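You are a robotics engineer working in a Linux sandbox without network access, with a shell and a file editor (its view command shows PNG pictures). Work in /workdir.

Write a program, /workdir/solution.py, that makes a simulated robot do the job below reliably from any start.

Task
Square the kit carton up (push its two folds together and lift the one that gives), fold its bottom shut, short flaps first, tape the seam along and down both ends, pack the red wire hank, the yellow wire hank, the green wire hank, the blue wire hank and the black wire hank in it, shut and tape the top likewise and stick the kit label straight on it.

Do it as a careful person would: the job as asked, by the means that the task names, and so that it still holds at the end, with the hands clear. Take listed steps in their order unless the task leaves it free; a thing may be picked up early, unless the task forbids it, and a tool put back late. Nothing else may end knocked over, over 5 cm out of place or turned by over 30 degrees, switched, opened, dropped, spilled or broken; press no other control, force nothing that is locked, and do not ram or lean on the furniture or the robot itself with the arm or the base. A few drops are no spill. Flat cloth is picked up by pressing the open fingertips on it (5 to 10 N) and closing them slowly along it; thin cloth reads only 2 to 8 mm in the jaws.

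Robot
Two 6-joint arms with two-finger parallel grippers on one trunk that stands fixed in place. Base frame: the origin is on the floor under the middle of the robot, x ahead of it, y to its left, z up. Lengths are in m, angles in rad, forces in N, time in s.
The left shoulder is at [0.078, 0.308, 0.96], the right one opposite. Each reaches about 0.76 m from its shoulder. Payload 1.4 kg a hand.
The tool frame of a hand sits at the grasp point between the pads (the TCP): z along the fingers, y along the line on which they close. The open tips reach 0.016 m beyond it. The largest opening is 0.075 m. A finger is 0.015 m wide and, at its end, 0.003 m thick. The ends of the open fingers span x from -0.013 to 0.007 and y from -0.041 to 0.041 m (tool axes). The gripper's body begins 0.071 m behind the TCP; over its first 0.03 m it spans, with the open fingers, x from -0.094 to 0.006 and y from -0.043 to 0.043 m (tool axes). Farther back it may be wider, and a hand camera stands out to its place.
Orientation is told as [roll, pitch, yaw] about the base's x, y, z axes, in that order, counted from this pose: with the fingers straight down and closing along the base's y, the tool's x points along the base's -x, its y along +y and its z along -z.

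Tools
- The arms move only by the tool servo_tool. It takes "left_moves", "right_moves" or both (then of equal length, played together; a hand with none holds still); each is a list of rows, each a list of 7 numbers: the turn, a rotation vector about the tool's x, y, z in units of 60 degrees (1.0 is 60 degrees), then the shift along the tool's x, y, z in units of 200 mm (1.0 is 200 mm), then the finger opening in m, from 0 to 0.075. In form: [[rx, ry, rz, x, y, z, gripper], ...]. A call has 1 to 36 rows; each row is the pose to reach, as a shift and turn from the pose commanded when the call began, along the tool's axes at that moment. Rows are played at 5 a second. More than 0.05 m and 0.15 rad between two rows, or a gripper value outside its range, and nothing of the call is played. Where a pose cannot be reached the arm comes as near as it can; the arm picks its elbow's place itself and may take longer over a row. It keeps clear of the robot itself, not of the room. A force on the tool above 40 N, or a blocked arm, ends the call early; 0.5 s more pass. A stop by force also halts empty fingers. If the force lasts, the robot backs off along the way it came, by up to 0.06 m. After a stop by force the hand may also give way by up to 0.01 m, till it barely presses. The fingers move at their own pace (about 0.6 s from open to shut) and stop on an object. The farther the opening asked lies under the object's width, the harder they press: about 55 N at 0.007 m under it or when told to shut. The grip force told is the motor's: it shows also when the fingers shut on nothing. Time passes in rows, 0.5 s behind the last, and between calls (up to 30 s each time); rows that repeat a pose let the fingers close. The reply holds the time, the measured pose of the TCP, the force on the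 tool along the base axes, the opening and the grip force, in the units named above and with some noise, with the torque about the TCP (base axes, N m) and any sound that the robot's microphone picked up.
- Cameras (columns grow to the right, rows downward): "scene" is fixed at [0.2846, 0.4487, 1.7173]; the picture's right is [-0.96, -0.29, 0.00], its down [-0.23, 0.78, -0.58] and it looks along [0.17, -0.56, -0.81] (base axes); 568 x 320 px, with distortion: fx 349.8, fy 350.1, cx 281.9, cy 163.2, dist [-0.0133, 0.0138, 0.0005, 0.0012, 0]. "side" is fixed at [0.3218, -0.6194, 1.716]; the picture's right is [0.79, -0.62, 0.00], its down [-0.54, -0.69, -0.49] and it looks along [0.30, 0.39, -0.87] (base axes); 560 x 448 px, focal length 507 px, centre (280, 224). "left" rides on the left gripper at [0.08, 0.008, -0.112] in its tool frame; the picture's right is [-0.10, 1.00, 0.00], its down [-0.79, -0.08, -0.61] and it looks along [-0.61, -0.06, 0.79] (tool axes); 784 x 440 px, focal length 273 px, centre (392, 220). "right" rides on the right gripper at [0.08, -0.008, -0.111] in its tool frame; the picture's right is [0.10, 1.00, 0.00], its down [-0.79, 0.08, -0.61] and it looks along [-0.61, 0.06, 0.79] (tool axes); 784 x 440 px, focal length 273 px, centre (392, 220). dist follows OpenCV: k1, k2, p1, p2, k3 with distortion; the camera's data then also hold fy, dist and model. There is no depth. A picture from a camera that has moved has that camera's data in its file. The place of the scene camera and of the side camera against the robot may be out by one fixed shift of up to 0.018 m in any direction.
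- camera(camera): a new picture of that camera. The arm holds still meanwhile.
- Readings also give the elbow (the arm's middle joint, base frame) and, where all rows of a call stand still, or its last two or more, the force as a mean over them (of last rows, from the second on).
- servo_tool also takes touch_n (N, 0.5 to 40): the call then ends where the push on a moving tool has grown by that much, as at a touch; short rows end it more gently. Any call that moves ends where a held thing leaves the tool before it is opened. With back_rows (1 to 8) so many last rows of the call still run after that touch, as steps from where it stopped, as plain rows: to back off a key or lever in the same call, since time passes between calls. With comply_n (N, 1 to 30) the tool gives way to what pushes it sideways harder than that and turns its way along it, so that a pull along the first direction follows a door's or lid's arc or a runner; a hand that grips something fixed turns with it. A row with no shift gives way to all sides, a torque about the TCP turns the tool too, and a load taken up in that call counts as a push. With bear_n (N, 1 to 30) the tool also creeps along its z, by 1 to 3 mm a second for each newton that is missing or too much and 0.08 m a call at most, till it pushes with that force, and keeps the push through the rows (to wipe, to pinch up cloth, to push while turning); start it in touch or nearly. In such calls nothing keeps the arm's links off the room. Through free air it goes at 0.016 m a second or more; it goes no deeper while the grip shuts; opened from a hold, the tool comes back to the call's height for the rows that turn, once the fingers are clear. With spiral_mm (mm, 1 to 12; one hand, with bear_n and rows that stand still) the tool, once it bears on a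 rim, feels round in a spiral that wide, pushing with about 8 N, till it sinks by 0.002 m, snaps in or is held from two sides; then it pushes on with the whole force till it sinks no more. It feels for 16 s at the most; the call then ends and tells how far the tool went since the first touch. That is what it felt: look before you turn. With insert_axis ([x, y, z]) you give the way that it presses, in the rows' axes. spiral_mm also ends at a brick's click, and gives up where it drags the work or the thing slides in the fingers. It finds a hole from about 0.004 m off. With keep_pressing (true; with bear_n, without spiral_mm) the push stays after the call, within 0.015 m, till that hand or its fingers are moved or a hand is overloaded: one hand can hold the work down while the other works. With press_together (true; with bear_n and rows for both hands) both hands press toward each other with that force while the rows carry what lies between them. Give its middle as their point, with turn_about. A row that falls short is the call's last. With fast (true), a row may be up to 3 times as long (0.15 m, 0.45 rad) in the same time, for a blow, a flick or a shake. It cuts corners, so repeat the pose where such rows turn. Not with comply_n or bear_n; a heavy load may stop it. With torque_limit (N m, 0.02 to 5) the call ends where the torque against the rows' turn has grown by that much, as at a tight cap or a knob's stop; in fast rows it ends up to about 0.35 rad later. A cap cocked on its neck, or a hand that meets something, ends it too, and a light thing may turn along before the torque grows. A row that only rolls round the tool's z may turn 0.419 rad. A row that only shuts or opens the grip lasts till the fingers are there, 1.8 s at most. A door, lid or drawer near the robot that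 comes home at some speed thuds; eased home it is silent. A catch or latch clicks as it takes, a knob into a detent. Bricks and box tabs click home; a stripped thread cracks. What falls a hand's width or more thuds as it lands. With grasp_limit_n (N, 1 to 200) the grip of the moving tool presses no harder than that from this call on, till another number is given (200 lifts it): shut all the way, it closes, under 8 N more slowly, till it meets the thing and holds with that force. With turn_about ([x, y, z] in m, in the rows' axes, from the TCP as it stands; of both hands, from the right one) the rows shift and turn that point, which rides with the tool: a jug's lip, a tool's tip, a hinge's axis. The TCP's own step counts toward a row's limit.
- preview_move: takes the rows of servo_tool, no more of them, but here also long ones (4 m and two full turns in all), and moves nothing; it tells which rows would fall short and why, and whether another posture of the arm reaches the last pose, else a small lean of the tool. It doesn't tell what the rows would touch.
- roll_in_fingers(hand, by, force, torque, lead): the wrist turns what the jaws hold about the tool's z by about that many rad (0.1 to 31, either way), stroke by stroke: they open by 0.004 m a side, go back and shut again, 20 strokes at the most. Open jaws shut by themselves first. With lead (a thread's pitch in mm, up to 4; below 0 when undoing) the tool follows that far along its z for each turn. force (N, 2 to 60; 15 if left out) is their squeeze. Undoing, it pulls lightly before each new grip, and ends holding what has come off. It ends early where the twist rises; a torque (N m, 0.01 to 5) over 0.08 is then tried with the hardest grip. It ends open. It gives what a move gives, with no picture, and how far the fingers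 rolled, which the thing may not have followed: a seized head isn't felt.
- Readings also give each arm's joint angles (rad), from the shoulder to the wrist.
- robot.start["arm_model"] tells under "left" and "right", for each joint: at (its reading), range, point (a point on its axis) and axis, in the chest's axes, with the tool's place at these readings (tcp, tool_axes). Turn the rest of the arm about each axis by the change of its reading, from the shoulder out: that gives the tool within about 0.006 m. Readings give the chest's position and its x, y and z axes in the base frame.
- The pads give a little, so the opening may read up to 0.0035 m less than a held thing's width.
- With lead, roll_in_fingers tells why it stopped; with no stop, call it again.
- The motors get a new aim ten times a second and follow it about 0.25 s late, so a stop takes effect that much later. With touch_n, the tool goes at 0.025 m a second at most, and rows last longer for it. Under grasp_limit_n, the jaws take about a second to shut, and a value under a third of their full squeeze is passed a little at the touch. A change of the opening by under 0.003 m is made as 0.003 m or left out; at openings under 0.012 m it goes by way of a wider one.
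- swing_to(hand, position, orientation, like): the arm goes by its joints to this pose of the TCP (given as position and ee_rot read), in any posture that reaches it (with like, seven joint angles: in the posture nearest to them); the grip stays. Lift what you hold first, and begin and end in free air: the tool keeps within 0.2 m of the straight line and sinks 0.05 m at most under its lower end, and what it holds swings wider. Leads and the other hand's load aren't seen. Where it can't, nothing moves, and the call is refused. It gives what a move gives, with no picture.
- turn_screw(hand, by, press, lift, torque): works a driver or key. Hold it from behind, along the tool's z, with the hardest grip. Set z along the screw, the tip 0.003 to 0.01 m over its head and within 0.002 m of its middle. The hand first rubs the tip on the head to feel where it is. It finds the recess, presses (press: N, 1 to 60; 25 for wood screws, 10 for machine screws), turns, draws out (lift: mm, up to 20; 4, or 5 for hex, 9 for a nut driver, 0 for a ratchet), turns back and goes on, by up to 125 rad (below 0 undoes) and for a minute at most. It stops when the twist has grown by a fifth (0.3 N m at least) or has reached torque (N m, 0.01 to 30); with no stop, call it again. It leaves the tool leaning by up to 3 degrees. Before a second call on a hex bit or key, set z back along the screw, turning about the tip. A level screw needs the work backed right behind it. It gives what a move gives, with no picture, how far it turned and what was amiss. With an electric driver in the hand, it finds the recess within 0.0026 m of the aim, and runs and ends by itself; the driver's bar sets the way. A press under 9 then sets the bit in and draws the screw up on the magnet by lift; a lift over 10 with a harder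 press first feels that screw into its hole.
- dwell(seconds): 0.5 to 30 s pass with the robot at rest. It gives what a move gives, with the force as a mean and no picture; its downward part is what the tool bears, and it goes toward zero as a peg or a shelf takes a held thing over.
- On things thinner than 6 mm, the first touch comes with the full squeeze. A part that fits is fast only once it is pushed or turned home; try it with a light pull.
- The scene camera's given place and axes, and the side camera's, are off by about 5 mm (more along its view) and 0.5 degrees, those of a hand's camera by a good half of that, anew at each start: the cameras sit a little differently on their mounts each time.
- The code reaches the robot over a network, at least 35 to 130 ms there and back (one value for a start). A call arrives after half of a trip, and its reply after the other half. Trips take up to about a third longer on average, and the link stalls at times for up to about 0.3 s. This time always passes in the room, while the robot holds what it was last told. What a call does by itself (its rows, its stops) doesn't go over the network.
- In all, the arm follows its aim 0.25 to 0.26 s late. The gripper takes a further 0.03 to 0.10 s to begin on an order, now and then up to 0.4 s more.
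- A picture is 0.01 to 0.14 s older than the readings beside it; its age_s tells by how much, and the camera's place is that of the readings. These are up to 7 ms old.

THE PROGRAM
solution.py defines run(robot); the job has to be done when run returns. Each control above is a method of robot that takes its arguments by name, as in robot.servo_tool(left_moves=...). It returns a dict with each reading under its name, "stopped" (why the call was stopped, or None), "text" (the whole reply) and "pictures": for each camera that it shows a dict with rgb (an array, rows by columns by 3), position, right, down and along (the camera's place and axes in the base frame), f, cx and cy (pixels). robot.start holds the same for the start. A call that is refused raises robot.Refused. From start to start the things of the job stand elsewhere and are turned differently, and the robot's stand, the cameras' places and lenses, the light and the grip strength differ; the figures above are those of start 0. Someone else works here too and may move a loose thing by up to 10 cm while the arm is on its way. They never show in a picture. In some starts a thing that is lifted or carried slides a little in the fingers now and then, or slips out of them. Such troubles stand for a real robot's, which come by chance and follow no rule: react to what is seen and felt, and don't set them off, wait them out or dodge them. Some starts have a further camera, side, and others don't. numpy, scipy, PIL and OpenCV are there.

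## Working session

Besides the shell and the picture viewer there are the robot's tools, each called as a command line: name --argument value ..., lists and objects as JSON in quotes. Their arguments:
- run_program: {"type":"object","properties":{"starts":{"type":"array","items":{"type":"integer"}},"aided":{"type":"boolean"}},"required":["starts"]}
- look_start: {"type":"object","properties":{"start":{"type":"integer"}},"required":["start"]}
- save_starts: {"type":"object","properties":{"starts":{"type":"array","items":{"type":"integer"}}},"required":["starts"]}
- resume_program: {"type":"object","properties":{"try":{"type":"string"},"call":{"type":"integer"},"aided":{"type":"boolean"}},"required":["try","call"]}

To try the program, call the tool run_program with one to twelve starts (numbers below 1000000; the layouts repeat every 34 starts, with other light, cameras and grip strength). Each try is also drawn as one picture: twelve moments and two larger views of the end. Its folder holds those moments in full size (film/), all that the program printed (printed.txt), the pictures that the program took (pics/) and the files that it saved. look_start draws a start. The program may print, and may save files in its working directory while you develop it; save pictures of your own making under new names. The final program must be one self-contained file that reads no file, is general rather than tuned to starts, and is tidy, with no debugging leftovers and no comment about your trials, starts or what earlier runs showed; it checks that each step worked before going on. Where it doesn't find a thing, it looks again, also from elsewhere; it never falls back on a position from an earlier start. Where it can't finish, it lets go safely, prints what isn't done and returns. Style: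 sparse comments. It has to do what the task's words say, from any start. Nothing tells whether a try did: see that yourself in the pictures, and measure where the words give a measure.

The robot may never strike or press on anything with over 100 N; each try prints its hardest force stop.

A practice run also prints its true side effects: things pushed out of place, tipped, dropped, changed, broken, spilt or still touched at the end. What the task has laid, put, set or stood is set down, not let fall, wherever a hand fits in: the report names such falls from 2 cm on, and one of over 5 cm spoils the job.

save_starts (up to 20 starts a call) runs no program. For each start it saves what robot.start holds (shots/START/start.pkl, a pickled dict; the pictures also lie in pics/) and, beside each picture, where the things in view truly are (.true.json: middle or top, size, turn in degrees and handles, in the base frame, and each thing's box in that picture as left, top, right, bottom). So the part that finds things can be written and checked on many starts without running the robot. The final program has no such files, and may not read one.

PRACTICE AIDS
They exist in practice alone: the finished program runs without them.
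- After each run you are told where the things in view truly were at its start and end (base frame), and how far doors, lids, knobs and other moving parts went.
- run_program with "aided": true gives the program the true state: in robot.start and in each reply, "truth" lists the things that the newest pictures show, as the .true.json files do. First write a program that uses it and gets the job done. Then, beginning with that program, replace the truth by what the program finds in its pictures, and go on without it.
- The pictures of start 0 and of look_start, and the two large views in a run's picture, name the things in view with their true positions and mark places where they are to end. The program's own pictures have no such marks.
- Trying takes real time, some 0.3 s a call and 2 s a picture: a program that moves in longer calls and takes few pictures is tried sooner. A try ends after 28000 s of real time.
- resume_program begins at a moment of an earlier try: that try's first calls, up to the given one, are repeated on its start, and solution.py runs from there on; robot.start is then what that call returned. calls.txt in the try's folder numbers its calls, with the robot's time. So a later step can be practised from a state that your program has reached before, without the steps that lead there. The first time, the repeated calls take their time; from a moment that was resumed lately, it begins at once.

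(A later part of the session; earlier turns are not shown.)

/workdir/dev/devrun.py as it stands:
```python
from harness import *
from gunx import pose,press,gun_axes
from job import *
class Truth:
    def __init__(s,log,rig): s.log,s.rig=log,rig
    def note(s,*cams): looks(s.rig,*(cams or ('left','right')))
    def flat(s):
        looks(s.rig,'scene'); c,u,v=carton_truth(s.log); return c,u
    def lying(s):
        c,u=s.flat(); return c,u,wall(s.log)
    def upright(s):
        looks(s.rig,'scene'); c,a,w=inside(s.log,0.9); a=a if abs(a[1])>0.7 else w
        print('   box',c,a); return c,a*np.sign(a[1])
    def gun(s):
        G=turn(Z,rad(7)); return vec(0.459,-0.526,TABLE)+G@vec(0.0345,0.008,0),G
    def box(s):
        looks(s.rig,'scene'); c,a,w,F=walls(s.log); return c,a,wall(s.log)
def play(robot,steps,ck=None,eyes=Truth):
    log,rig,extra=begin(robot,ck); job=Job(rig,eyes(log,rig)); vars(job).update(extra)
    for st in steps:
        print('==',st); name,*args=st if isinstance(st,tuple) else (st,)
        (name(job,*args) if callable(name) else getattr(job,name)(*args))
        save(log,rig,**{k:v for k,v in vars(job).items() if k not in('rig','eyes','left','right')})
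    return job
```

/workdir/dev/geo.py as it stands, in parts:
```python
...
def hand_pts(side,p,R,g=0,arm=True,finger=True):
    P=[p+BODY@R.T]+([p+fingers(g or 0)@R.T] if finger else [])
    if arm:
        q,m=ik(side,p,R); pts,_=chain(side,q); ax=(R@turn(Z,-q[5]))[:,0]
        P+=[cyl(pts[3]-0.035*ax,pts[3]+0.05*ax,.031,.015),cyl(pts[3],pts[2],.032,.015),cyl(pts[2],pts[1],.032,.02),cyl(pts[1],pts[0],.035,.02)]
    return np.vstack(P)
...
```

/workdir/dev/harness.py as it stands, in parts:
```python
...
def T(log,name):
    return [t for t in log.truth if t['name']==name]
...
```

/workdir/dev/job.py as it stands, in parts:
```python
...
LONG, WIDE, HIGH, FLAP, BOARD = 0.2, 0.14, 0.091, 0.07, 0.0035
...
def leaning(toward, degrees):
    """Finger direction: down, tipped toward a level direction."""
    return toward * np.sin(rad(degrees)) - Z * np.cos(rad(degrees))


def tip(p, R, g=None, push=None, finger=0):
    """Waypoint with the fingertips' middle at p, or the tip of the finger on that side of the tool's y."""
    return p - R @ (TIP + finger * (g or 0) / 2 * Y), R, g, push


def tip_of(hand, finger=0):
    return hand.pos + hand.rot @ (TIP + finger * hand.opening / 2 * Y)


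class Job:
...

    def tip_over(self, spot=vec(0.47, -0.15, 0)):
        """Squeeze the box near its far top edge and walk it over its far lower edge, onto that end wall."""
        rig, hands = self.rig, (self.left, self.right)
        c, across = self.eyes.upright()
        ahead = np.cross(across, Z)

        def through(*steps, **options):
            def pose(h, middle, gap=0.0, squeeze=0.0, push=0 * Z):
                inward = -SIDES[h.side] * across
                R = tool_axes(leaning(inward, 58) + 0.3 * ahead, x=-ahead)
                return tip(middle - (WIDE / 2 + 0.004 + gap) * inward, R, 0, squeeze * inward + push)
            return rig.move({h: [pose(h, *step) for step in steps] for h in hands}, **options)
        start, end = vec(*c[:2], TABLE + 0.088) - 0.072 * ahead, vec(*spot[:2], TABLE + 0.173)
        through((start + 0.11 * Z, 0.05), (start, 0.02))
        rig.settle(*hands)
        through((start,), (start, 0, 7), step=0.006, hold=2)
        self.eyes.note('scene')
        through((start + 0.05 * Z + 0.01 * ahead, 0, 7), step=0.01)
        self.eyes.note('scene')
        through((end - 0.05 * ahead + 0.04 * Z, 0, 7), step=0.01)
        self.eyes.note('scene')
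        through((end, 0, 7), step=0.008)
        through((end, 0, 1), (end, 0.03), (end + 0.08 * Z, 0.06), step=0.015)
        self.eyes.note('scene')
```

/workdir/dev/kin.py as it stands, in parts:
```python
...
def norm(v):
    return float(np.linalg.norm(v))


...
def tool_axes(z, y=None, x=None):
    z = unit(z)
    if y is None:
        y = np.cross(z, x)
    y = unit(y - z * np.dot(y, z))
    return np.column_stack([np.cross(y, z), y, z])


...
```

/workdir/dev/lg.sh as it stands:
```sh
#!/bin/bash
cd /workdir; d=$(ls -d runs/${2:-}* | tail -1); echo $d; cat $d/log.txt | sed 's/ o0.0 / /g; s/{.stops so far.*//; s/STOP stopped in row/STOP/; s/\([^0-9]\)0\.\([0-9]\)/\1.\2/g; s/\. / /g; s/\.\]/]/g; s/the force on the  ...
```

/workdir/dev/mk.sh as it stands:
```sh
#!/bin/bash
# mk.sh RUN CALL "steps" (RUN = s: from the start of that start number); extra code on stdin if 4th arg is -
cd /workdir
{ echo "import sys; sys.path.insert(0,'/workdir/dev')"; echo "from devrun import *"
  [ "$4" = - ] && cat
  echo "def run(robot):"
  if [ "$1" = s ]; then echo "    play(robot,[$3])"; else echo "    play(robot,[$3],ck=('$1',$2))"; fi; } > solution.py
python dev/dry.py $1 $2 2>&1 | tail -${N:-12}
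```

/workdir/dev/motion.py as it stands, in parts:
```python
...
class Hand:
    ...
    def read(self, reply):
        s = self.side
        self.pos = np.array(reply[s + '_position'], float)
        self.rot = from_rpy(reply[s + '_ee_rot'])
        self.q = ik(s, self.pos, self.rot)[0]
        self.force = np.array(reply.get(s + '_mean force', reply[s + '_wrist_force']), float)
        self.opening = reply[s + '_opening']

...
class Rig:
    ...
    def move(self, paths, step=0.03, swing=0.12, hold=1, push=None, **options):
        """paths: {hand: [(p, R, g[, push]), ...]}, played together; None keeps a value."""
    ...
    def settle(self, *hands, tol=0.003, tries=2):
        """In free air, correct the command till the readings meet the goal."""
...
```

```bash
cd /workdir; cat dev/harness.py dev/dry.py dev/gunx.py dev/geo.py; cat /tmp/x.py; cat solution.py; cat dev/sheet.py dev/crop.py dev/ortho.py; ls runs
```

```text
"""Development only: logging, checkpoints."""
import pickle,time,os,glob,json
from motion import *
np.set_printoptions(precision=3,suppress=True,linewidth=200)
STD={'stopped','text','time_s','chest position','chest axes','truth','pictures','taken'}
def short(n): return ''.join(w[0] for w in n.replace('kit carton ','').replace('back','Kack').split()).upper()
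def truth_line(tr):
    out=[];ang=[]
    for t in tr or []:
        if t['name']=='kit carton': out.append(f"C{t['centre']} yaw{t.get('yaw')} tilt{t.get('tilt')}")
        elif 'now' in t: ang.append(f"{short(t['name'])}={t['now']:.0f}") if abs(t['now'])>=0.5 and short(t['name']) not in('KW',) else 0
    return ' '.join(out+sorted(ang))
class Log:
    def __init__(s,robot,n=0):
        s.r=robot;s.start=robot.start;s.Refused=robot.Refused;s.n=n;s.truth=robot.start.get('truth');s.last='';s.rig=None;s.quiet=False
        s.f=open('replies.pkl','wb')
    def __getattr__(s,name):
        def f(**k):
            t=time.time(); s.n+=1
            try: r=getattr(s.r,name)(**k)
            except s.Refused as e:
                print(f'#{s.n} {name} REFUSED',e); raise
            pickle.dump((s.n,name,k,{a:b for a,b in r.items() if a!='pictures'},s.rig and {h:dict(vars(getattr(s.rig,h))) for h in SIDES}),s.f); s.f.flush()
            if r.get('truth'): s.truth=r['truth']
            if name=='camera':
                p=r['pictures'][k['camera']]
                import cv2
                cv2.imwrite(f"c{s.n:03d}_{k['camera']}.jpg",p['rgb'][:,:,::-1],[1,97])
                pickle.dump({a:b for a,b in p.items() if a!='rgb'},open(f"c{s.n:03d}_{k['camera']}.pkl",'wb'))
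                print(f"#{s.n} cam {k['camera']} ({time.time()-t:.1f}s)"); return r
            o=f"#{s.n} t{r.get('time_s')} "+('' if name=='servo_tool' else name)
            for h in SIDES:
                if h+'_moves' in k or k.get('hand')==h or name=='dwell':
                    if h+'_position' not in r: continue
                    o+=f" {h[0].upper()}{np.array(r[h+'_position'])}{np.array(r[h+'_ee_rot']).round(2)} F{np.array(r.get(h+'_mean force',r[h+'_wrist_force'])).round()} o{r[h+'_opening']}"
                    H=s.rig and getattr(s.rig,h)
                    if H and h+'_moves' in k:
                        P,R=H.p,H.R
                        o+=f" e{((np.array(r[h+'_position'])-P)*1000).round().astype(int)}{np.degrees(log_rot(from_rpy(r[h+'_ee_rot'])@R.T)).round().astype(int)}"
            ex={a:b for a,b in r.items() if a not in STD and not a.startswith(('left_','right_')) and 'joints allow' not in a and a!='stops so far'}
            if r.get('stopped'): o+=f" STOP {r['stopped']}"
            if ex: o+=f" {ex}"
            tl=truth_line(r.get('truth'))
            if tl!=s.last: o+='\n      '+tl; s.last=tl
            import re
            print(re.sub(r'(?<=\S) +(?=[\d\]-])',' ',o).replace('[ ','['),flush=True); return r
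        return f
def T(log,name):
    return [t for t in log.truth if t['name']==name]
def save(log,rig,**extra):
    d={h:vars(getattr(rig,h)) for h in SIDES}
    pickle.dump((log.n,d,extra),open(f'ck{log.n}.pkl','wb')); print('CHECKPOINT',log.n)
def begin(robot,ck=None):
    import sys; sys.stdout=open('log.txt','w',buffering=1)
    log=Log(robot); rig=Rig(log); log.rig=rig; extra={}
    if ck:
        log.n,d,extra=pickle.load(open(glob.glob(f'/workdir/runs/{ck[0]}*/ck{ck[1]}.pkl')[0],'rb'))
        for h in SIDES:
            H=getattr(rig,h); vars(H).update({'exact':False,**d[h]})
    return log,rig,extra
def look_pose(side,target,along,dist,right=None):
    """tool pose whose camera looks along `along` at target (target seen in upper part of the picture)."""
    z=unit(along); R=tool_axes(z,y=np.cross(z,-X) if right is None else right)
    return np.array(target)-R@vec(0.08,0,-0.112)-dist*z,R
def view(side,target,az,el,dist,tilt=0.3,rolls=np.linspace(-3.1,3.1,32)):
    """camera at azimuth az, elevation el (deg) from the target"""
    az,el=np.radians([az,el]); d=-vec(np.cos(el)*np.cos(az),np.cos(el)*np.sin(az),np.sin(el))
    best=None
    for r in rolls:
        R=tool_axes(d,y=np.cross(d,Z+0.01*X))@turn(Z,r)@turn(Y,tilt)
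        p=np.array(target)-d*dist-R@vec(0.08,0,-0.112)
        low=min((p+R@vec(*c))[2] for c in [(0,.04,.016),(0,-.04,.016),(-.094,.045,-.07),(-.094,-.045,-.07),(.1,0,-.11)])
        m=ik(side,p,R)[1]-0.05*abs(R[:,1]@Y-1)
        if best is None or min(m,0.3)+min(0,low-0.82)*5>best[0]: best=(min(m,0.3)+min(0,low-0.82)*5,p,R,low)
    return best

def carton_truth(log):
    t=T(log,'kit carton')[0]; a=np.radians(t['yaw']); u=vec(np.cos(a),np.sin(a),0)
    return vec(*t['centre'][:2],TABLE),u,np.cross(Z,u)
def wall(log):
    for t in log.truth or []:
        if t['name'] in('kit carton left wall','kit carton right wall'): return t['now']
        if t['name']=='kit carton back wall': return 180-t['now']
    return -1
TIP=vec(-0.003,0,0.016)
def tip(p,R,g=None): return (np.array(p)-R@TIP,R,g)
def rad(a): return np.radians(a)
def looks(rig,*names):
    for n in names: rig.picture(n)
def margins(side,poses):
    out=[]
    for p in poses:
        q,m=ik(side,p[0],p[1]); out.append((round(m,2),round(chain(side,q)[0][2][0],2)))
    return ' '.join(f'{a}/{b}' for a,b in out)
def st(log,rig=None):
    t=T(log,'kit carton inside'); print('   inside',t and t[0])
def az(a): return vec(np.cos(rad(a)),np.sin(rad(a)),0)
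def ori(kx,ky,yaw): return tool_axes(vec(kx,ky,-1),x=-az(yaw))
def inside(log,z=0.8975):
    t=T(log,'kit carton inside')[0]; s=az(t['yaw']); s=s if s[0]+s[1]>0 else -s
    return vec(*t['top'][:2],z),s,np.cross(Z,s)
def arc(H,inn,a,r=0.052): return H+r*(Z*np.cos(rad(a))+inn*np.sin(rad(a)))+0.006*(-inn*np.cos(rad(a))+Z*np.sin(rad(a)))
def mix(a,keys,vals): return [np.interp(a,keys,v) for v in zip(*vals)]
def walls(log):
    """centre of the rim and, for each flap, the middle of its hinge and its inward normal"""
    t=T(log,'kit carton')[0]; c,s,w=inside(log); th=rad(wall(log)); u=az(t['yaw']); f=vec(*t['centre'][:2],c[2])
    n=unit((c-f)*vec(1,1,0)); n=np.cross(Z,u)*np.sign(np.cross(Z,u)@n); side=u*np.cos(th)+n*np.sin(th)
    m=f+0.07*side; k=np.cross(Z,side); k=k*np.sign(k@s)
    return m,s,w,{'near':(m-0.1*s,k),'far':(m+0.1*s,-k),'left':(m+0.07*side*np.sign(side@w),-w),'right':(m-0.07*side*np.sign(side@w),w)}

def folder(c,inn,half,a,lean,f=0,out=0,up=0,r=0.054,g=0.055):
    n=inn*np.cos(rad(a))-Z*np.sin(rad(a))
    R=tool_axes(inn*np.sin(rad(lean))-Z*np.cos(rad(lean)),x=-inn)
    p=c-half*inn+r*(Z*np.cos(rad(a))+inn*np.sin(rad(a)))-0.006*n-out*inn+up*Z
    return (*tip(p,R,g),f*n)
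"""dry.py RUN CALL : plays solution.py on an ideal robot from that moment; tells reach and clearance."""
import sys,os,glob,pickle,runpy,builtins
sys.path.insert(0,'/workdir/dev')
from geo import *
import motion,harness
def replies(run):
    f=open(glob.glob(f'/workdir/runs/{run}*')[0]+'/replies.pkl','rb')
    while True:
        try: yield pickle.load(f)
        except EOFError: return
state={}; rs=[]
if sys.argv[1]=='s':
    import json
    state=pickle.load(open(f'/workdir/shots/{sys.argv[2]}/start.pkl','rb')); state['truth']=[t for f in glob.glob(f'/workdir/shots/{sys.argv[2]}/pics/*.true.json') for t in json.load(open(f))['things']]
else: rs=[r for r in replies(sys.argv[1]) if r[0]<=int(sys.argv[2])]
for r in rs: state.update({k:v for k,v in r[3].items() if v is not None and 'mean' not in k and 'reach' not in k})
out=sys.stdout; rig0=[None]; poses=[]
class Fake:
    class Refused(Exception): pass
    start=dict(state,stopped=None,text='')
    def __getattr__(s,name):
        def f(**k):
            r=dict(s.start)
            if name=='camera': r['pictures']={k['camera']:{'rgb':np.zeros((8,8,3),'u1')}}; return r
            for h in(rig0[0].left,rig0[0].right) if rig0[0] else ():
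                r[h.side+'_position']=h.p.tolist(); r[h.side+'_ee_rot']=to_rpy(h.R).tolist()
            return r
        return f
old=motion.Rig.move
def move(self,paths,**k):
    rig0[0]=self; cur={h:(h.p,h.R,h.g) for h in(self.left,self.right)}; worst=9; wm={}
    for i in range(max(map(len,paths.values()))):
        nxt={h:tuple(o if n is None else n for o,n in zip(cur[h],paths[h][i][:3])) if h in paths and i<len(paths[h]) else cur[h] for h in cur}
        for t in(.33,.66,1):
            b={h:motion.blend((*cur[h],0),(*nxt[h],0),t)[:3] for h in cur}
            worst=min(worst,gap(*[hand_pts(h.side,*b[h]) for h in cur]))
            for h in paths: wm[h.side[0]]=min(wm.get(h.side[0],9),round(ik(h.side,*b[h][:2])[1],2))
        cur=nxt
    poses.append({h.side:cur[h] for h in cur})
    import traceback; ln=[f.lineno for f in traceback.extract_stack() if 'solution' in f.filename or 'job' in f.filename][-1]
    if worst<0.035 or min(wm.values())<0.1: print(len(poses)-1,'line',ln,'gap',round(worst,3),{a:float(b) for a,b in wm.items()},file=out)
    return old(self,paths,**k)
motion.Rig.move=move
os.makedirs('/tmp/dry',exist_ok=True); os.chdir('/tmp/dry')
try: runpy.run_path('/workdir/solution.py')['run'](Fake()); print('dry run ok',file=out)
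finally: pickle.dump(poses,open('/tmp/dry/poses.pkl','wb'))
from harness import *
ROLLER=vec(.105,-.062,.028); GRIP=vec(-.095,-.026,.026)
f=np.radians(40); Rt=tool_axes(vec(np.sin(f),0,-np.cos(f)),y=Y)
def gun_axes(d,att):
    a=np.radians(att); e1=-np.cos(a)*Z-np.sin(a)*d; e2=np.sin(a)*Z-np.cos(a)*d
    return np.column_stack([e1,e2,np.cross(e1,e2)])
def gun(log):
    t=[t for t in log.truth if 'tape' in t['name']]; print('   ',t); return t
def pose(roller,att=37,d=-X):
    G=gun_axes(d,att); return (roller+G@(GRIP-ROLLER),G@Rt,None)
def press(F,att=37,d=-X):
    return np.r_[F,np.cross(gun_axes(d,att)@(ROLLER-GRIP),F)]
"""Development only: rough shapes for clearance checks and drawings."""
from harness import *
from scipy.spatial import cKDTree
import cv2
def boxpts(lo,hi,d=0.008):
    g=[np.linspace(a,b,max(2,int((b-a)/d)+2)) for a,b in zip(lo,hi)]
    P=np.stack(np.meshgrid(*g,indexing='ij'),-1).reshape(-1,3)
    return P[((np.abs(P-lo)<1e-9)|(np.abs(P-hi)<1e-9)).any(1)]
def cyl(a,b,r,d=0.01):
    a,b=np.array(a,float),np.array(b,float); R=tool_axes(b-a,y=vec(.3,.5,.81))
    ang=np.linspace(0,6.283,max(6,int(6.283*r/d)),endpoint=False)
    ring=(R[:,:2]@np.array([np.cos(ang),np.sin(ang)])).T
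    return np.vstack([a+(b-a)*t+r*ring for t in np.linspace(0,1,int(norm(b-a)/d)+2)]+[e+r*k*ring for e in(a,b) for k in(.1,.55)])
def fingers(g):
    out=[]
    for z in np.linspace(0.016,-0.071,12):
        k=(0.016-z)/0.087; th=0.003+0.025*k; xl=-0.011-0.07*k
        for s in(-1,1):
            for x in np.linspace(xl,0.006,int((0.006-xl)/0.008)+2):
                out+=[(x,s*g/2,z),(x,s*min(g/2+th,max(0.043,g/2+0.003)),z)]
    return np.array(out)
BODY=np.vstack([boxpts(vec(-.094,-.045,-.10),vec(.006,.045,-.071)),cyl((-.044,0,-.1),(-.044,0,-.195),.031),
   boxpts(vec(.065,-.022,-.14),vec(.105,.022,-.10)),cyl((-.02,0,-.15),(.07,0,-.135),.01)])
def hand_pts(side,p,R,g=0,arm=True,finger=True):
    P=[p+BODY@R.T]+([p+fingers(g or 0)@R.T] if finger else [])
    if arm:
        q,m=ik(side,p,R); pts,_=chain(side,q); ax=(R@turn(Z,-q[5]))[:,0]
        P+=[cyl(pts[3]-0.035*ax,pts[3]+0.05*ax,.031,.015),cyl(pts[3],pts[2],.032,.015),cyl(pts[2],pts[1],.032,.02),cyl(pts[1],pts[0],.035,.02)]
    return np.vstack(P)
def gap(A,B): return float(cKDTree(A).query(B)[0].min())
def quad(a,u,v,d=0.008):
    return np.array([a+u*i+v*j for i in np.linspace(0,1,int(norm(u)/d)+2) for j in np.linspace(0,1,int(norm(v)/d)+2)])
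def carton_pts(c,s,short=(0,0),long=(0,0),depth=0.16,up=Z,walls=True):
    w=np.cross(up,s); P=[]
    for e,a,b in zip((-1,1),short,long):
        if walls: P+=[quad(c+e*.1*s-.07*w,.14*w,-depth*up),quad(c+e*.07*w-.1*s,.2*s,-depth*up)]
        if a is not None: P.append(quad(c+e*.1*s-.068*w,.136*w,.07*(up*np.cos(rad(a))-e*s*np.sin(rad(a)))))
        if b is not None: P.append(quad(c+e*.07*w-.098*s,.196*s,.07*(up*np.cos(rad(b))-e*w*np.sin(rad(b)))))
    return np.vstack(P)
def draw(rows,c,s=X,size=380,span=0.62,name='/workdir/out/g.png'):
    """rows: list of lists of point sets; three views each"""
    w=np.cross(Z,s); cols=[(60,120,190),(220,80,0),(0,0,220),(0,150,0),(120,120,120),(200,0,200)]; out=[]
    for sets in rows:
        ims=[]
        for a,b in((-Y,X),(s,Z),(-w,Z)):
            im=np.full((size,size,3),255,'u1')
            for P,col in zip(sets,cols):
                uv=np.c_[(P-c)@a,-(P-c)@b]/span*size+size/2
                for x,y in uv.astype(int): cv2.circle(im,(x,y),1,col,-1)
            if b is Z: yy=int((c[2]-TABLE)/span*size+size/2); cv2.line(im,(0,yy),(size,yy),(0,0,0))
            cv2.rectangle(im,(0,0),(size-1,size-1),(0,0,0)); ims.append(im)
        out.append(np.vstack(ims))
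    cv2.imwrite(name,np.hstack(out))
def az(a): return vec(np.cos(rad(a)),np.sin(rad(a)),0)
c=vec(0.437,-0.133,0.904); s,w=X,Y
at=lambda a,up,att=30,f=0,g=0:(*pose(c+a*s+(0.012+up)*Z,att),press(-f*Z+g*s,att))
def roller(job):
    R=job.right; G=R.rot@GUN_HAND.T; p=R.pos+G@(ROLLER-GRIP)
    print('      roller',((p-c)*1000).round(),'att',round(np.degrees(np.arctan2(G[0,0],-G[2,0]))),'roll',round(np.degrees(np.arcsin(G[2,2]))),'yaw',round(np.degrees(np.arcsin(G[0,2]))))
def mv(job,*ps,**k):
    job.rig.move({job.right:list(ps)},**k); roller(job)
import sys; sys.path.insert(0,'/workdir/dev')
from devrun import *
def run(robot):
    play(robot,['tip_over'],ck=('055',106))
import sys,cv2,numpy as np,glob,os
# sheet.py run cols scale n1 n2 ...   (hand pictures are turned upright)
run=sorted(glob.glob(f'/workdir/runs/{sys.argv[1]}*'))[-1]; cols=int(sys.argv[2]); sc=float(sys.argv[3])
sel=sys.argv[4:]
fs=sorted(glob.glob(run+'/c*.jpg'),key=lambda f:int(os.path.basename(f)[1:].split('_')[0]))
def ok(f):
    b=os.path.basename(f); n=int(b[1:].split('_')[0])
    cams=[s for s in sel if s.isalpha()]; nums=[s for s in sel if not s.isalpha()]
    if cams and not any(c in b for c in cams): return False
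    if not nums: return True
    for s in nums:
        a=s.split('-')
        if int(a[0])<=n<=int(a[-1]): return True
ims=[]
for f in filter(ok,fs):
    im=cv2.imread(f)
    if 'left' in f or 'right' in f: im=im[::-1,::-1]
    m=np.percentile(im,97); im=(np.clip(im/max(m,60),0,1.1)**0.8*225).astype('u1')
    k=min(784/im.shape[1],440/im.shape[0])*sc
    im=cv2.resize(im,None,fx=k,fy=k,interpolation=cv2.INTER_AREA if k<1 else cv2.INTER_CUBIC)
    cv2.putText(im,os.path.basename(f)[1:-4],(4,16),0,0.55,(0,255,255),1); ims.append(im)
H=max(i.shape[0] for i in ims);W=max(i.shape[1] for i in ims)
ims=[cv2.copyMakeBorder(i,0,H-i.shape[0],0,W-i.shape[1],0) for i in ims]
while len(ims)%cols: ims.append(ims[0]*0)
cv2.imwrite('/workdir/out/a.png',np.vstack([np.hstack(ims[i:i+cols]) for i in range(0,len(ims),cols)]))
print(run,len(ims))
import sys,cv2,numpy as np,glob,os,pickle
from ortho import proj
# crop.py run x y z half_m cols [numbers|cams] : pictures cut round a point
run=sorted(glob.glob(f'/workdir/runs/{sys.argv[1]}*'))[-1]; P=np.array(sys.argv[2:5],float); half=float(sys.argv[5]); cols=int(sys.argv[6]); sel=sys.argv[7:]
fs=sorted(glob.glob(run+'/c*.jpg'),key=lambda f:int(os.path.basename(f)[1:].split('_')[0])); ims=[]; S=min(500,1560//cols)
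cams=[s for s in sel if s.isalpha()]; nums=[s.split('-') for s in sel if not s.isalpha()]
for f in fs:
    b=os.path.basename(f); n=int(b[1:].split('_')[0])
    if cams and not any(c in b for c in cams) or nums and not any(int(a[0])<=n<=int(a[-1]) for a in nums): continue
    p=pickle.load(open(f[:-3]+'pkl','rb')); im=cv2.imread(f); al=P-p['position']; d=np.linalg.norm(al); al/=d
    r=np.cross(al,[0,0,1.]); r/=np.linalg.norm(r); dn=np.cross(al,r); g=np.linspace(-half,half,S)
    uv,z=proj(p,P+g[None,:,None]*r+g[:,None,None]*dn); uv[z<0.01]=-9
    o=cv2.remap(im,uv[...,0].astype('f4'),uv[...,1].astype('f4'),cv2.INTER_CUBIC); o=(np.clip(o/max(np.percentile(o,97),60),0,1.1)**0.8*225).astype('u1')
    cv2.putText(o,b[1:-4],(4,16),0,0.55,(0,255,255),1); ims.append(o)
while len(ims)%cols: ims.append(ims[0]*0)
cv2.imwrite('/workdir/out/a.png',np.vstack([np.hstack(ims[i:i+cols]) for i in range(0,len(ims),cols)]))
import pickle,cv2,numpy as np,sys
def proj(p,P):
    d=P-p['position']; x=d@p['right']; y=d@p['down']; z=d@p['along']
    x=x/z;y=y/z
    if 'dist' in p:
        k1,k2,p1,p2,k3=p['dist']; r=x*x+y*y; g=1+k1*r+k2*r*r+k3*r**3
        x,y=x*g+2*p1*x*y+p2*(r+2*x*x), y*g+p1*(r+2*y*y)+2*p2*x*y
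    return np.stack([p['cx']+p['f']*x,p['cy']+p.get('fy',p['f'])*y],-1),z
def ortho(p,z=0.745,x0=0.1,x1=0.95,y0=-0.85,y1=0.55,res=0.003):
    X,Y=np.meshgrid(np.arange(x1,x0,-res),np.arange(y1,y0,-res),indexing='ij')
    uv,zz=proj(p,np.stack([X,Y,np.full_like(X,z)],-1))
    uv[zz<0.01]=-10
    return cv2.remap(p['rgb'],uv[...,0].astype('f4'),uv[...,1].astype('f4'),cv2.INTER_CUBIC)
if __name__=='__main__':
  for k in range(3):
    ims=[]
    for s in range(k*12,k*12+12):
        st=pickle.load(open(f'shots/{s%34}/start.pkl','rb'))
        im=ortho(st['pictures']['scene'],res=0.0025)[:,:,::-1].copy()
        cv2.putText(im,str(s),(5,25),0,0.8,(0,255,255),2)
        ims.append(im)
    cv2.imwrite(f'out/o{k}.png',np.vstack([np.hstack(ims[i:i+3]) for i in range(0,12,3)]))
003_start0
004_start30
005_start9
006_start9
007_start20
008_start20
009_start20
010_start20
011_start20
012_start20
013_start20
014_start20
015_start20
016_start20
017_start20
018_start20
019_start20
020_start20
021_start20
022_start20
023_start20
024_start20
025_start20
026_start20
027_start20
028_start20
029_start20
030_start20
031_start20
032_start20
033_start20
034_start20
035_start20
036_start20
037_start20
038_start20
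039_start20
040_start14
040_start20
040_start3
040_start7
041_start20
042_start20
043_start20
044_start20
045_start20
046_start20
047_start20
048_start20
049_start20
050_start20
051_start20
052_start20
053_start20
054_start20
055_start20
056_start20
057_start20
```

```bash
cd /workdir; dev/lg.sh 230; python dev/sheet.py 057 3 0.7; ls runs/057_start20 runs/057_start20/film; cat runs/055_start20/calls.txt | tail -5
```

```text
runs/057_start20
== tip_over
#107 cam scene (1.2s)
   box [ .438 -.123  .9  ] [-.017  1     0   ]
#108 t192.1  L[.356 -.017 .833][-1.02 -.14 .27] F[-2 4 6] e[-1 1 -3][0 1 0] R[.351 -.216 .834][1.04 -.14 -.23] F[-1 -3 4] e[-10 15 -2][0 0 0]
      C[.437, -.051, .856] yaw-179.0 tilt90 FBF=90 FTF=2 KBF=90 KTF=1 RBF=90 RW=93
#109 t193.0 swing_to R[.363 -.23 .839][1.03 -.18 -.24] F[-5 6 3] o.0
#110 t194.0  R[.359 -.229 .836][1.03 -.15 -.23] F[-7 6 2] e[-2 1 0][0 0 0]
#111 t196.0  L[.358 -.042 .839][-1.04 -.16 .26] F[-6 11 5] e[1 -3 3][-1 0 0] R[.356 -.209 .833][1.03 -.14 -.23] F[5 -10 -4] e[-4 2 -2][0 1 0]
      C[.438, -.051, .856] yaw180.0 tilt90 FBF=90 FTF=1 KBF=90 KTF=1 RBF=90 RW=93
#112 cam scene (1.1s)
#113 t198.2  L[.366 -.041 .884][-1.03 -.16 .26] F[-2 4 -7] e[-1 -3 -2][0 0 0] R[.369 -.209 .884][1.03 -.14 -.23] F[-2 -5 -7] e[-1 1 -1][0 1 0]
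      C[.451, -.049, .878] yaw-179.0 tilt89 FBF=90 FTF=1 KBF=90 KTF=1 RBF=90 RW=93
#114 cam scene (1.3s)
#115 t201.2  L[.408 -.067 .957][-1.03 -.15 .25] F[-9 10 -1] e[-3 -2 -4][0 0 -1] R[.414 -.232 .966][1.06 -.16 -.22] F[-7 -0 2] e[0 5 6][2 0 1]
      C[.402, -.082, .851] yaw5.0 tilt87 FBF=90 FTF=1 KBF=90 KTF=1 LBF=90 RBF=90 RW=93
#116 cam scene (1.1s)
#117 t204.1  L[.464 -.069 .923][-1.06 -.18 .26] F[-9 8 1] e[3 -5 3][-1 -2 0] R[.468 -.233 .927][1.06 -.17 -.23] F[-8 -3 0] e[4 3 7][1 -1 0]
      C[.419, -.077, .837] yaw-3.0 tilt89 FBF=90 FTF=1 KBF=90 KTF=1 RBF=90 RW=93
#118 t206.8  L[.461 -.004 1.002][-1.04 -.16 .26] F[0 -2 -5] e[1 0 2][0 -1 0] R[.466 -.296 1.001][1.04 -.16 -.23] F[-11 8 -4] e[1 0 0][0 0 0]
      C[.438, -.084, .787] yaw-28.0 tilt90 FBF=90 FTF=1 KTF=1 LW=93 RW=93
#119 cam scene (1.4s)
CHECKPOINT 119
/workdir/runs/057_start20 6
runs/057_start20:
c107_scene.jpg
c107_scene.pkl
c112_scene.jpg
c112_scene.pkl
c114_scene.jpg
c114_scene.pkl
c116_scene.jpg
c116_scene.pkl
c119_scene.jpg
c119_scene.pkl
calls.txt
ck119.pkl
film
film.png
log.txt
pics
printed.txt
replies.pkl
solution.py

runs/057_start20/film:
00_186s.png
01_188s.png
02_188s.png
03_196s.png
04_196s.png
05_198s.png
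06_198s.png
07_201s.png
08_201s.png
09_207s.png
10_207s.png
11_207s.png
114 203.7 s servo_tool
115 203.8 s camera
116 206.5 s servo_tool
117 208.3 s servo_tool
118 208.5 s camera
```

View /workdir/out/a.png

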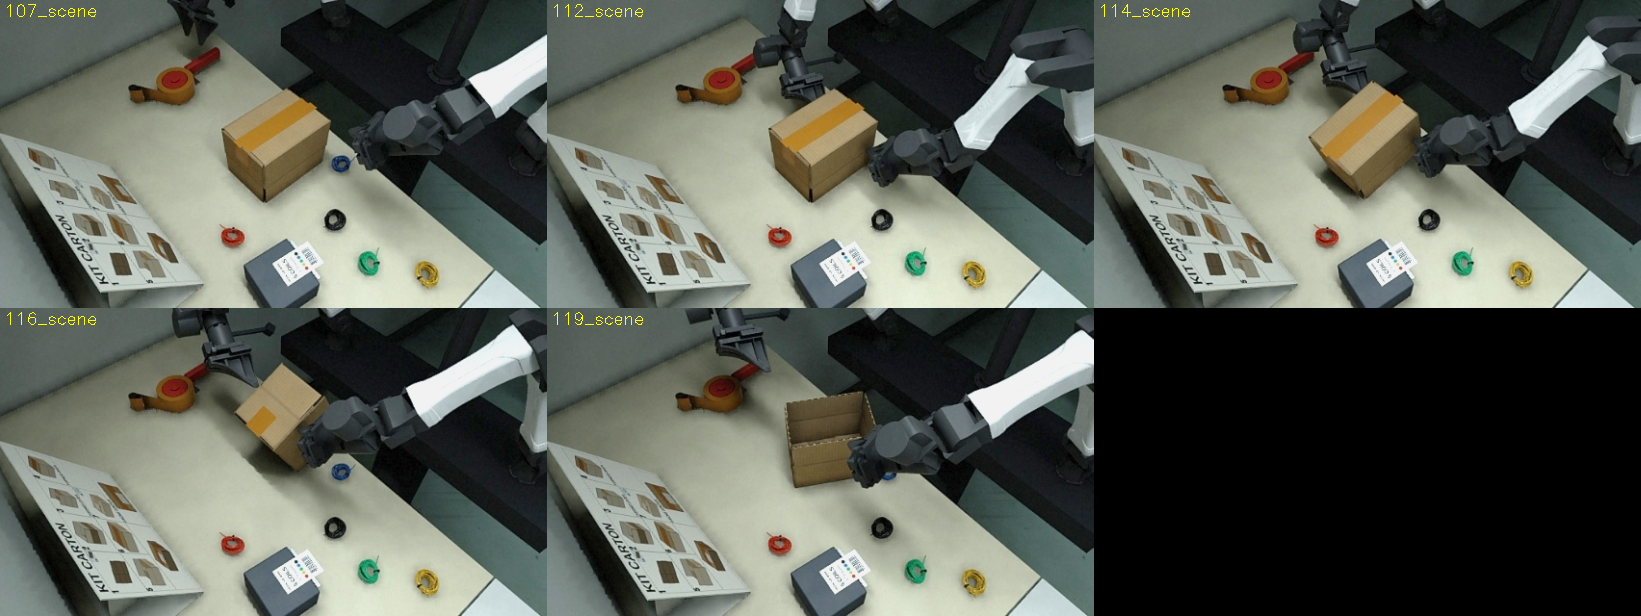

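```bash
cd /workdir; python - <<'E'
import re
s=open('dev/job.py').read()
i=s.index("    def tip_over(")
s=s[:i]+'''    def turn_over(self, spot=vec(0.45, -0.15, 0)):
        """Hang the box between two fingertips, stand it on its far taped edge and lay it down on its bottom."""
        rig, hands = self.rig, (self.left, self.right)
        c, across = self.eyes.upright()
        ahead = np.cross(across, Z)

        def through(*steps, **options):
            def pose(h, middle, gap=0.0, squeeze=0.0, down=0.0):
                inward = -SIDES[h.side] * across
                R = tool_axes(leaning(inward, 58) + 0.3 * ahead, x=-ahead)
                return tip(middle - (WIDE / 2 + 0.004 + gap) * inward, R, 0, squeeze * inward - down * Z)
            rig.move({h: [pose(h, *step) for step in steps] for h in hands}, **options)
            self.eyes.trace()
        start = vec(*c[:2], TABLE + 0.092) - 0.055 * ahead
        at = lambda forward, height: vec(*spot[:2], TABLE + height) + forward * ahead
        through((start + 0.11 * Z, 0.05), (start, 0.02))
        rig.settle(*hands)
        through((start,), (start, 0, 7), step=0.006, hold=2)
        through((start + 0.05 * Z + 0.015 * ahead, 0, 7), step=0.012)
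        through((start + 0.09 * Z + 0.025 * ahead, 0, 7), step=0.012)
        through((at(-0.04, 0.215), 0, 7), step=0.012)
        through((at(-0.04, 0.172), 0, 7), step=0.008)
        through((at(0.02, 0.165), 0, 7), step=0.008)
        through((at(0.055, 0.145), 0, 7), step=0.008)
        through((at(0.06, 0.11), 0, 7), step=0.008)
        through((at(0.06, 0.075), 0, 7), step=0.008)
        through((at(0.06, 0.075), 0, 1), (at(0.06, 0.08), 0.03), (at(0.04, 0.2), 0.06), step=0.015)
        self.eyes.note('scene')
'''
open('dev/job.py','w').write(s)
s=open('dev/devrun.py').read()
s=s.replace("    def flat(s):","""    def trace(s):
        t=T(s.log,'kit carton'); i=T(s.log,'kit carton inside'); c=np.array(t[0]['centre']) if t else None
        if t: print('      G-c',[round(norm(((tip_of(h)-c)*vec(1,0,1))),3) for h in(s.rig.left,s.rig.right)],i and {k:v for k,v in i[0].items() if k in('top','centre','tilt','yaw')})
    def flat(s):""")
open('dev/devrun.py','w').write(s)
E
dev/mk.sh 055 106 "'turn_over'"
```

```text
dry run ok
```

resume_program --try "runs/055_start20" --call 106 --aided true

```text
start 20: the program ran to its end; ended at 215 s after 15 calls; force stops 0; side effects: none; picture: runs/058_start20/film.png
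truly, at the start (base frame, m): kit carton middle [0.497, -0.132, 0.742], turned -83.0 degrees; wire hank middle [0.654, -0.028, 0.753], turned -131.0 degrees; kit carton inside top [0.458, -0.137, 0.813], turned -83.0 degrees; wire hank middle [0.385, 0.316, 0.753], turned -86.0 degrees; wire hank middle [0.45, 0.219, 0.753], turned 1.0 degrees; wire hank middle [0.305, -0.012, 0.753], turned -104.0 degrees; wire hank middle [0.444, 0.095, 0.753], turned 32.0 degrees; kit label middle [0.598, 0.134, 0.815], turned -96.0 degrees; kit carton left bottom flap middle [0.416, -0.112, 0.748], turned to 0.0 degrees (shut 90.0, open 0.0); kit carton front bottom flap middle [0.416, -0.142, 0.742], turned to 0.0 degrees (shut 90.0, open 0.0); kit carton back bottom flap middle [0.434, -0.281, 0.751], turned to 0.0 degrees (shut 90.0, open 0.0); kit carton left wall middle [0.493, -0.102, 0.748], turned to 2.0 degrees (shut 90.0, open 0.0); kit carton right bottom flap middle [0.442, -0.31, 0.744], turned to -0.0 degrees (shut 90.0, open 0.0); kit carton back wall middle [0.515, -0.27, 0.751], turned to 178.0 degrees (shut 90.0, open 0.0); kit carton right wall middle [0.518, -0.3, 0.744], turned to 2.0 degrees (shut 90.0, open 0.0); kit carton left top flap middle [0.57, -0.092, 0.748], turned to 0.0 degrees (shut 90.0, open 0.0)
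truly, at the end (base frame, m): kit carton middle [0.579, -0.037, 0.844], turned 94.0 degrees; wire hank middle [0.654, -0.028, 0.753], turned -131.0 degrees; kit carton inside top [0.623, -0.106, 0.847], turned 94.0 degrees; wire hank middle [0.385, 0.316, 0.753], turned -86.0 degrees; wire hank middle [0.45, 0.219, 0.753], turned 1.0 degrees; wire hank middle [0.305, -0.012, 0.753], turned -104.0 degrees; wire hank middle [0.444, 0.095, 0.753], turned 32.0 degrees; kit label middle [0.598, 0.134, 0.815], turned -96.0 degrees; kit carton front top flap middle [0.498, -0.044, 0.844], turned to 1.3 degrees (shut 90.0, open 0.0); kit carton right top flap middle [0.506, -0.11, 0.945], turned to 0.0 degrees (shut 90.0, open 0.0); kit carton right wall middle [0.584, -0.104, 0.945], turned to 92.6 degrees (shut 90.0, open 0.0); kit carton back top flap middle [0.508, -0.187, 0.844], turned to -1.3 degrees (shut 90.0, open 0.0); kit carton right bottom flap middle [0.625, -0.101, 0.91], turned to 89.9 degrees (shut 90.0, open 0.0); kit carton front bottom flap middle [0.627, -0.069, 0.845], turned to 90.3 degrees (shut 90.0, open 0.0); kit carton back wall middle [0.589, -0.18, 0.843], turned to 87.4 degrees (shut 90.0, open 0.0); kit carton back bottom flap middle [0.632, -0.141, 0.842], turned to 90.1 degrees (shut 90.0, open 0.0)
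truly, parts that move: kit carton left bottom flap turns from 90 (shut) to 0 (open) degrees: 0 at the start, 0 to 90 on the way, 89.9 at the end; kit carton front bottom flap turns from 90 (shut) to 0 (open) degrees: 0 at the start, 0 to 90.3 on the way, 90.3 at the end; kit carton back bottom flap turns from 90 (shut) to 0 (open) degrees: 0 at the start, 0 to 90.2 on the way, 90.1 at the end; kit carton left wall turns from 90 (shut) to 0 (open) degrees: 2 at the start, 2 to 92.6 on the way, 92.6 at the end; kit carton right bottom flap turns from 90 (shut) to 0 (open) degrees: -0 at the start, -0 to 90 on the way, 89.9 at the end; kit carton back wall turns from 90 (shut) to 0 (open) degrees: 178 at the start, 87.4 to 178 on the way, 87.4 at the end; kit carton right wall turns from 90 (shut) to 0 (open) degrees: 2 at the start, 2 to 92.6 on the way, 92.6 at the end; kit carton left top flap turns from 90 (shut) to 0 (open) degrees: 0 at the start, 0 to 0 on the way, 0 at the end
```

```bash
cd /workdir; dev/lg.sh 200
```

```text
runs/058_start20
== turn_over
#107 cam scene (1.3s)
   box [ .438 -.123  .9  ] [-.017  1     0   ]
#108 t192.1  L[.372 -.016 .836][-1.02 -.14 .27] F[-0 3 6] e[-2 2 -4][0 1 0] R[.367 -.216 .837][1.03 -.14 -.23] F[-2 -3 4] e[-10 14 -3][0 1 0]
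      C[.437, -.051, .856] yaw-179.0 tilt90 FBF=90 FTF=2 KBF=90 KTF=1 RBF=90 RW=93
      G-c [.064, .068] {'top': [.438, -.123, .896], 'yaw': -179.0}
#109 t193.0 swing_to R[.38 -.229 .843][1.03 -.17 -.24] F[-4 5 2] o.0
#110 t194.0  L[.376 -.018 .84 ][-1.03 -.16 .27] F[-1 2 -4] e[2 0 0][0 0 0] R[.376 -.231 .84 ][1.03 -.15 -.23] F[-7 6 2] e[-1 0 0][0 0 0]
#111 t196.0  L[.377 -.041 .844][-1.05 -.16 .27] F[-5 11 4] e[3 -3 4][-1 -1 0] R[.374 -.208 .837][1.03 -.14 -.23] F[7 -10 -5] e[-3 2 -3][0 1 0]
      C[.438, -.051, .856] yaw180.0 tilt90 FBF=90 FTF=1 KBF=90 KTF=1 RBF=90 RW=93
      G-c [.057, .063] {'top': [.438, -.123, .896], 'yaw': 180.0}
#112 t197.9  L[.387 -.04 .888][-1.03 -.16 .26] F[-1 3 -7] e[-2 -3 -2][0 0 -1] R[.392 -.209 .889][1.03 -.14 -.23] F[-1 -5 -6] e[0 1 -1][0 0 0]
      C[.453, -.049, .88] yaw-179.0 tilt89 FBF=90 FTF=1 KBF=90 KTF=1 RBF=90 RW=93
      G-c [.058, .054] {'top': [.467, -.12, .919], 'yaw': -179.0}
#113 t199.5  L[.397 -.04 .927][-1.03 -.16 .26] F[0 3 -7] e[-2 -2 -2][0 0 -1] R[.401 -.208 .929][1.03 -.14 -.23] F[-0 -6 -5] e[-1 2 0][0 1 0]
      C[.461, -.05, .893] yaw180.0 tilt88 FBF=90 FTF=1 KBF=90 KTF=1 RBF=90 RW=93
      G-c [.062, .06] {'top': [.489, -.12, .925], 'yaw': 180.0}
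#114 t201.2  L[.397 -.065 .954][-1.01 -.14 .26] F[0 6 -8] e[-4 -1 -9][1 1 0] R[.404 -.232 .966][1.05 -.15 -.23] F[-6 0 -2] e[0 5 4][1 0 0]
      C[.458, -.079, .877] yaw168.0 tilt84 FBF=90 FTF=1 KBF=90 KTF=1 RBF=90 RW=93
      G-c [.087, .095] {'top': [.497, -.147, .899], 'yaw': 168.0}
#115 t203.2  L[.398 -.068 .916][-1.02 -.15 .27] F[0 7 4] e[-3 -4 -4][0 0 0] R[.402 -.228 .949][1.16 -.15 -.24] F[-1 -8 11] e[-2 9 29][7 -2 1]
      C[.448, -.077, .843] yaw94.0 tilt87 FBF=90 FTF=1 KBF=90 KTF=1 RBF=90 RTF=5 RW=93
      G-c [.078, .107] {'top': [.493, -.145, .847], 'yaw': 94.0}
#116 t205.7  L[.45 -.066 .904][-1.02 -.13 .24] F[-12 10 0] e[-11 -3 -8][1 2 -1] R[.464 -.225 .948][1.17 -.14 -.24] F[-10 -2 6] e[0 11 35][8 -1 1]
      C[.499, -.074, .843] yaw96.0 tilt87 FBF=90 FTF=1 KBF=90 KTF=1 RBF=90 RTF=1 RW=93
      G-c [.067, .103] {'top': [.546, -.141, .847], 'yaw': 96.0}
#117 t207.7  L[.483 -.068 .89 ][-1.03 -.12 .22] F[-14 12 2] e[-13 -5 -2][0 2 -3] R[.501 -.226 .946][1.2 -.15 -.25] F[-10 -4 11] e[2 9 53][9 -2 1]
      C[.526, -.073, .843] yaw99.0 tilt87 FBF=90 FTF=1 KBF=90 KTF=1 RBF=90 RTF=1 RW=93
      G-c [.054, .099] {'top': [.577, -.137, .847], 'yaw': 99.0}
#118 t209.6  L[.488 -.067 .855][-1.03 -.12 .22] F[-10 10 4] e[-13 -5 -3][-1 2 -3] R[.506 -.223 .942][1.31 -.15 -.24] F[-3 -8 20] e[2 13 84][15 -4 2]
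      C[.529, -.07, .843] yaw101.0 tilt87 FBF=90 FTF=1 KTF=1 LBF=90 RBF=90 RTF=1 RW=93
      G-c [.034, .097] {'top': [.581, -.133, .847], 'yaw': 101.0}
#119 t211.4  L[.49 -.068 .823][-1.05 -.14 .22] F[0 4 5] e[-11 -5 0][-1 1 -3] R[.506 -.221 .938][1.42 -.13 -.23] F[-2 -10 25] e[2 14 115][22 -4 3]
      C[.529, -.069, .843] yaw101.0 tilt87 FBF=90 FTF=1 KTF=1 LBF=90 LW=93 RTF=1 RW=93
      G-c [.042, .094] {'top': [.581, -.131, .847], 'yaw': 101.0}
#120 t214.9  L[.48 -.004 .948][-1.03 -.16 .26] F[-0 -3 -5] e[0 -1 0][0 0 0] R[.487 -.293 .952][1.07 -.16 -.24] F[1 2 -5] e[2 2 5][2 -1 0]
      C[.579, -.037, .844] yaw94.0 tilt87 FBF=90 FTF=1 KBF=90 KTF=-1 RBF=90 RW=93
      G-c [.132, .132] {'top': [.623, -.106, .847], 'yaw': 94.0}
#121 cam scene (1.5s)
CHECKPOINT 121
```

```bash
cd /workdir; cat > /tmp/a.py <<'E'
import sys; sys.path.insert(0,'/workdir/dev')
from devrun import *
from geo import *
for lean,ah in((58,.3),(68,.2),(72,.15),(75,.1),(80,.0),(75,.25)):
  for y in(-0.123,-0.16):
    out=[]
    for side in SIDES:
        m=[];lo=[]
        for x,h in((0.38,0.092),(0.4,0.21),(0.47,0.165),(0.5,0.08),(0.34,0.092)):
            inward=-SIDES[side]*Y; R=tool_axes(leaning(inward,lean)+ah*X,x=-X)
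            p=tip(vec(x,y,TABLE+h)-0.074*inward,R)[0]; q,mm=ik(side,p,R); m.append(round(mm,2)); 
            P=hand_pts(side,p,R); lo.append(round(P[:,2].min()-TABLE,3))
        out.append((m,lo[3],round(P[P[:,2]<0.83][:,0].max()-0.34,3)))
    print(lean,ah,y,str(out).replace('np.float64',''))
E
python /tmp/a.py
```

```text
58 0.3 -0.123 [([(0.83), (0.95), (0.88), (0.86), (0.68)], (0.076), (0.002)), ([(0.52), (0.52), (0.53), (0.53), (0.51)], (0.076), (0.002))]
58 0.3 -0.16 [([(0.92), (1.01), (0.94), (0.88), (0.77)], (0.076), (0.002)), ([(0.5), (0.5), (0.51), (0.51), (0.5)], (0.076), (0.002))]
68 0.2 -0.123 [([(0.75), (0.73), (0.67), (0.65), (0.62)], (0.07), (0.072)), ([(0.34), (0.34), (0.34), (0.35), (0.34)], (0.07), (0.072))]
68 0.2 -0.16 [([(0.76), (0.8), (0.73), (0.71), (0.63)], (0.07), (0.072)), ([(0.36), (0.35), (0.34), (0.34), (0.37)], (0.07), (0.072))]
72 0.15 -0.123 [([(0.66), (0.64), (0.58), (0.56), (0.53)], (0.063), (0.077)), ([(0.28), (0.28), (0.28), (0.28), (0.29)], (0.063), (0.077))]
72 0.15 -0.16 [([(0.67), (0.71), (0.64), (0.62), (0.54)], (0.063), (0.077)), ([(0.32), (0.19), (0.28), (0.29), (0.34)], (0.063), (0.077))]
75 0.1 -0.123 [([(0.58), (0.56), (0.5), (0.48), (0.47)], (0.059), (0.082)), ([(0.25), (0.25), (0.23), (0.23), (0.26)], (0.059), (0.082))]
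75 0.1 -0.16 [([(0.61), (0.63), (0.57), (0.54), (0.48)], (0.059), (0.082)), ([(0.3), (-0.02), (0.01), (0.11), (0.33)], (0.059), (0.082))]
80 0.0 -0.123 [([(0.44), (0.42), (0.36), (0.34), (0.38)], (0.051), (0.091)), ([(0.13), (-0.2), (-0.28), (-0.42), (0.21)], (0.051), (0.091))]
80 0.0 -0.16 [([(0.51), (0.49), (0.43), (0.4), (0.38)], (0.051), (0.091)), ([(-0.08), (-0.4), (-0.57), (-0.59), (0.01)], (0.051), (0.091))]
75 0.25 -0.123 [([(0.42), (0.72), (0.65), (0.63), (0.28)], (0.058), (0.067)), ([(0.22), (0.22), (0.23), (0.23), (0.22)], (0.058), (0.067))]
75 0.25 -0.16 [([(0.44), (0.79), (0.72), (0.7), (0.32)], (0.058), (0.067)), ([(0.24), (0.23), (0.22), (0.22), (0.25)], (0.058), (0.067))]
```

```bash
cd /workdir; python - <<'E'
s=open('dev/job.py').read()
s=s.replace("R = tool_axes(leaning(inward, 58) + 0.3 * ahead, x=-ahead)\n                return tip(middle","R = tool_axes(leaning(inward, 70) + 0.18 * ahead, x=-ahead)\n                return tip(middle")
i=s.index("    def turn_over(")
t=s[i:].replace("0, 7)","0, 9)").replace("vec(*spot[:2], TABLE + height) + forward * ahead","vec(*c[:2], TABLE + height) + forward * ahead")
open('dev/job.py','w').write(s[:i]+t)
E
dev/mk.sh 055 106 "'turn_over'"
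```

```text
10 line 233 gap 0.143 {'l': 0.54, 'r': 0.07}
dry run ok
```

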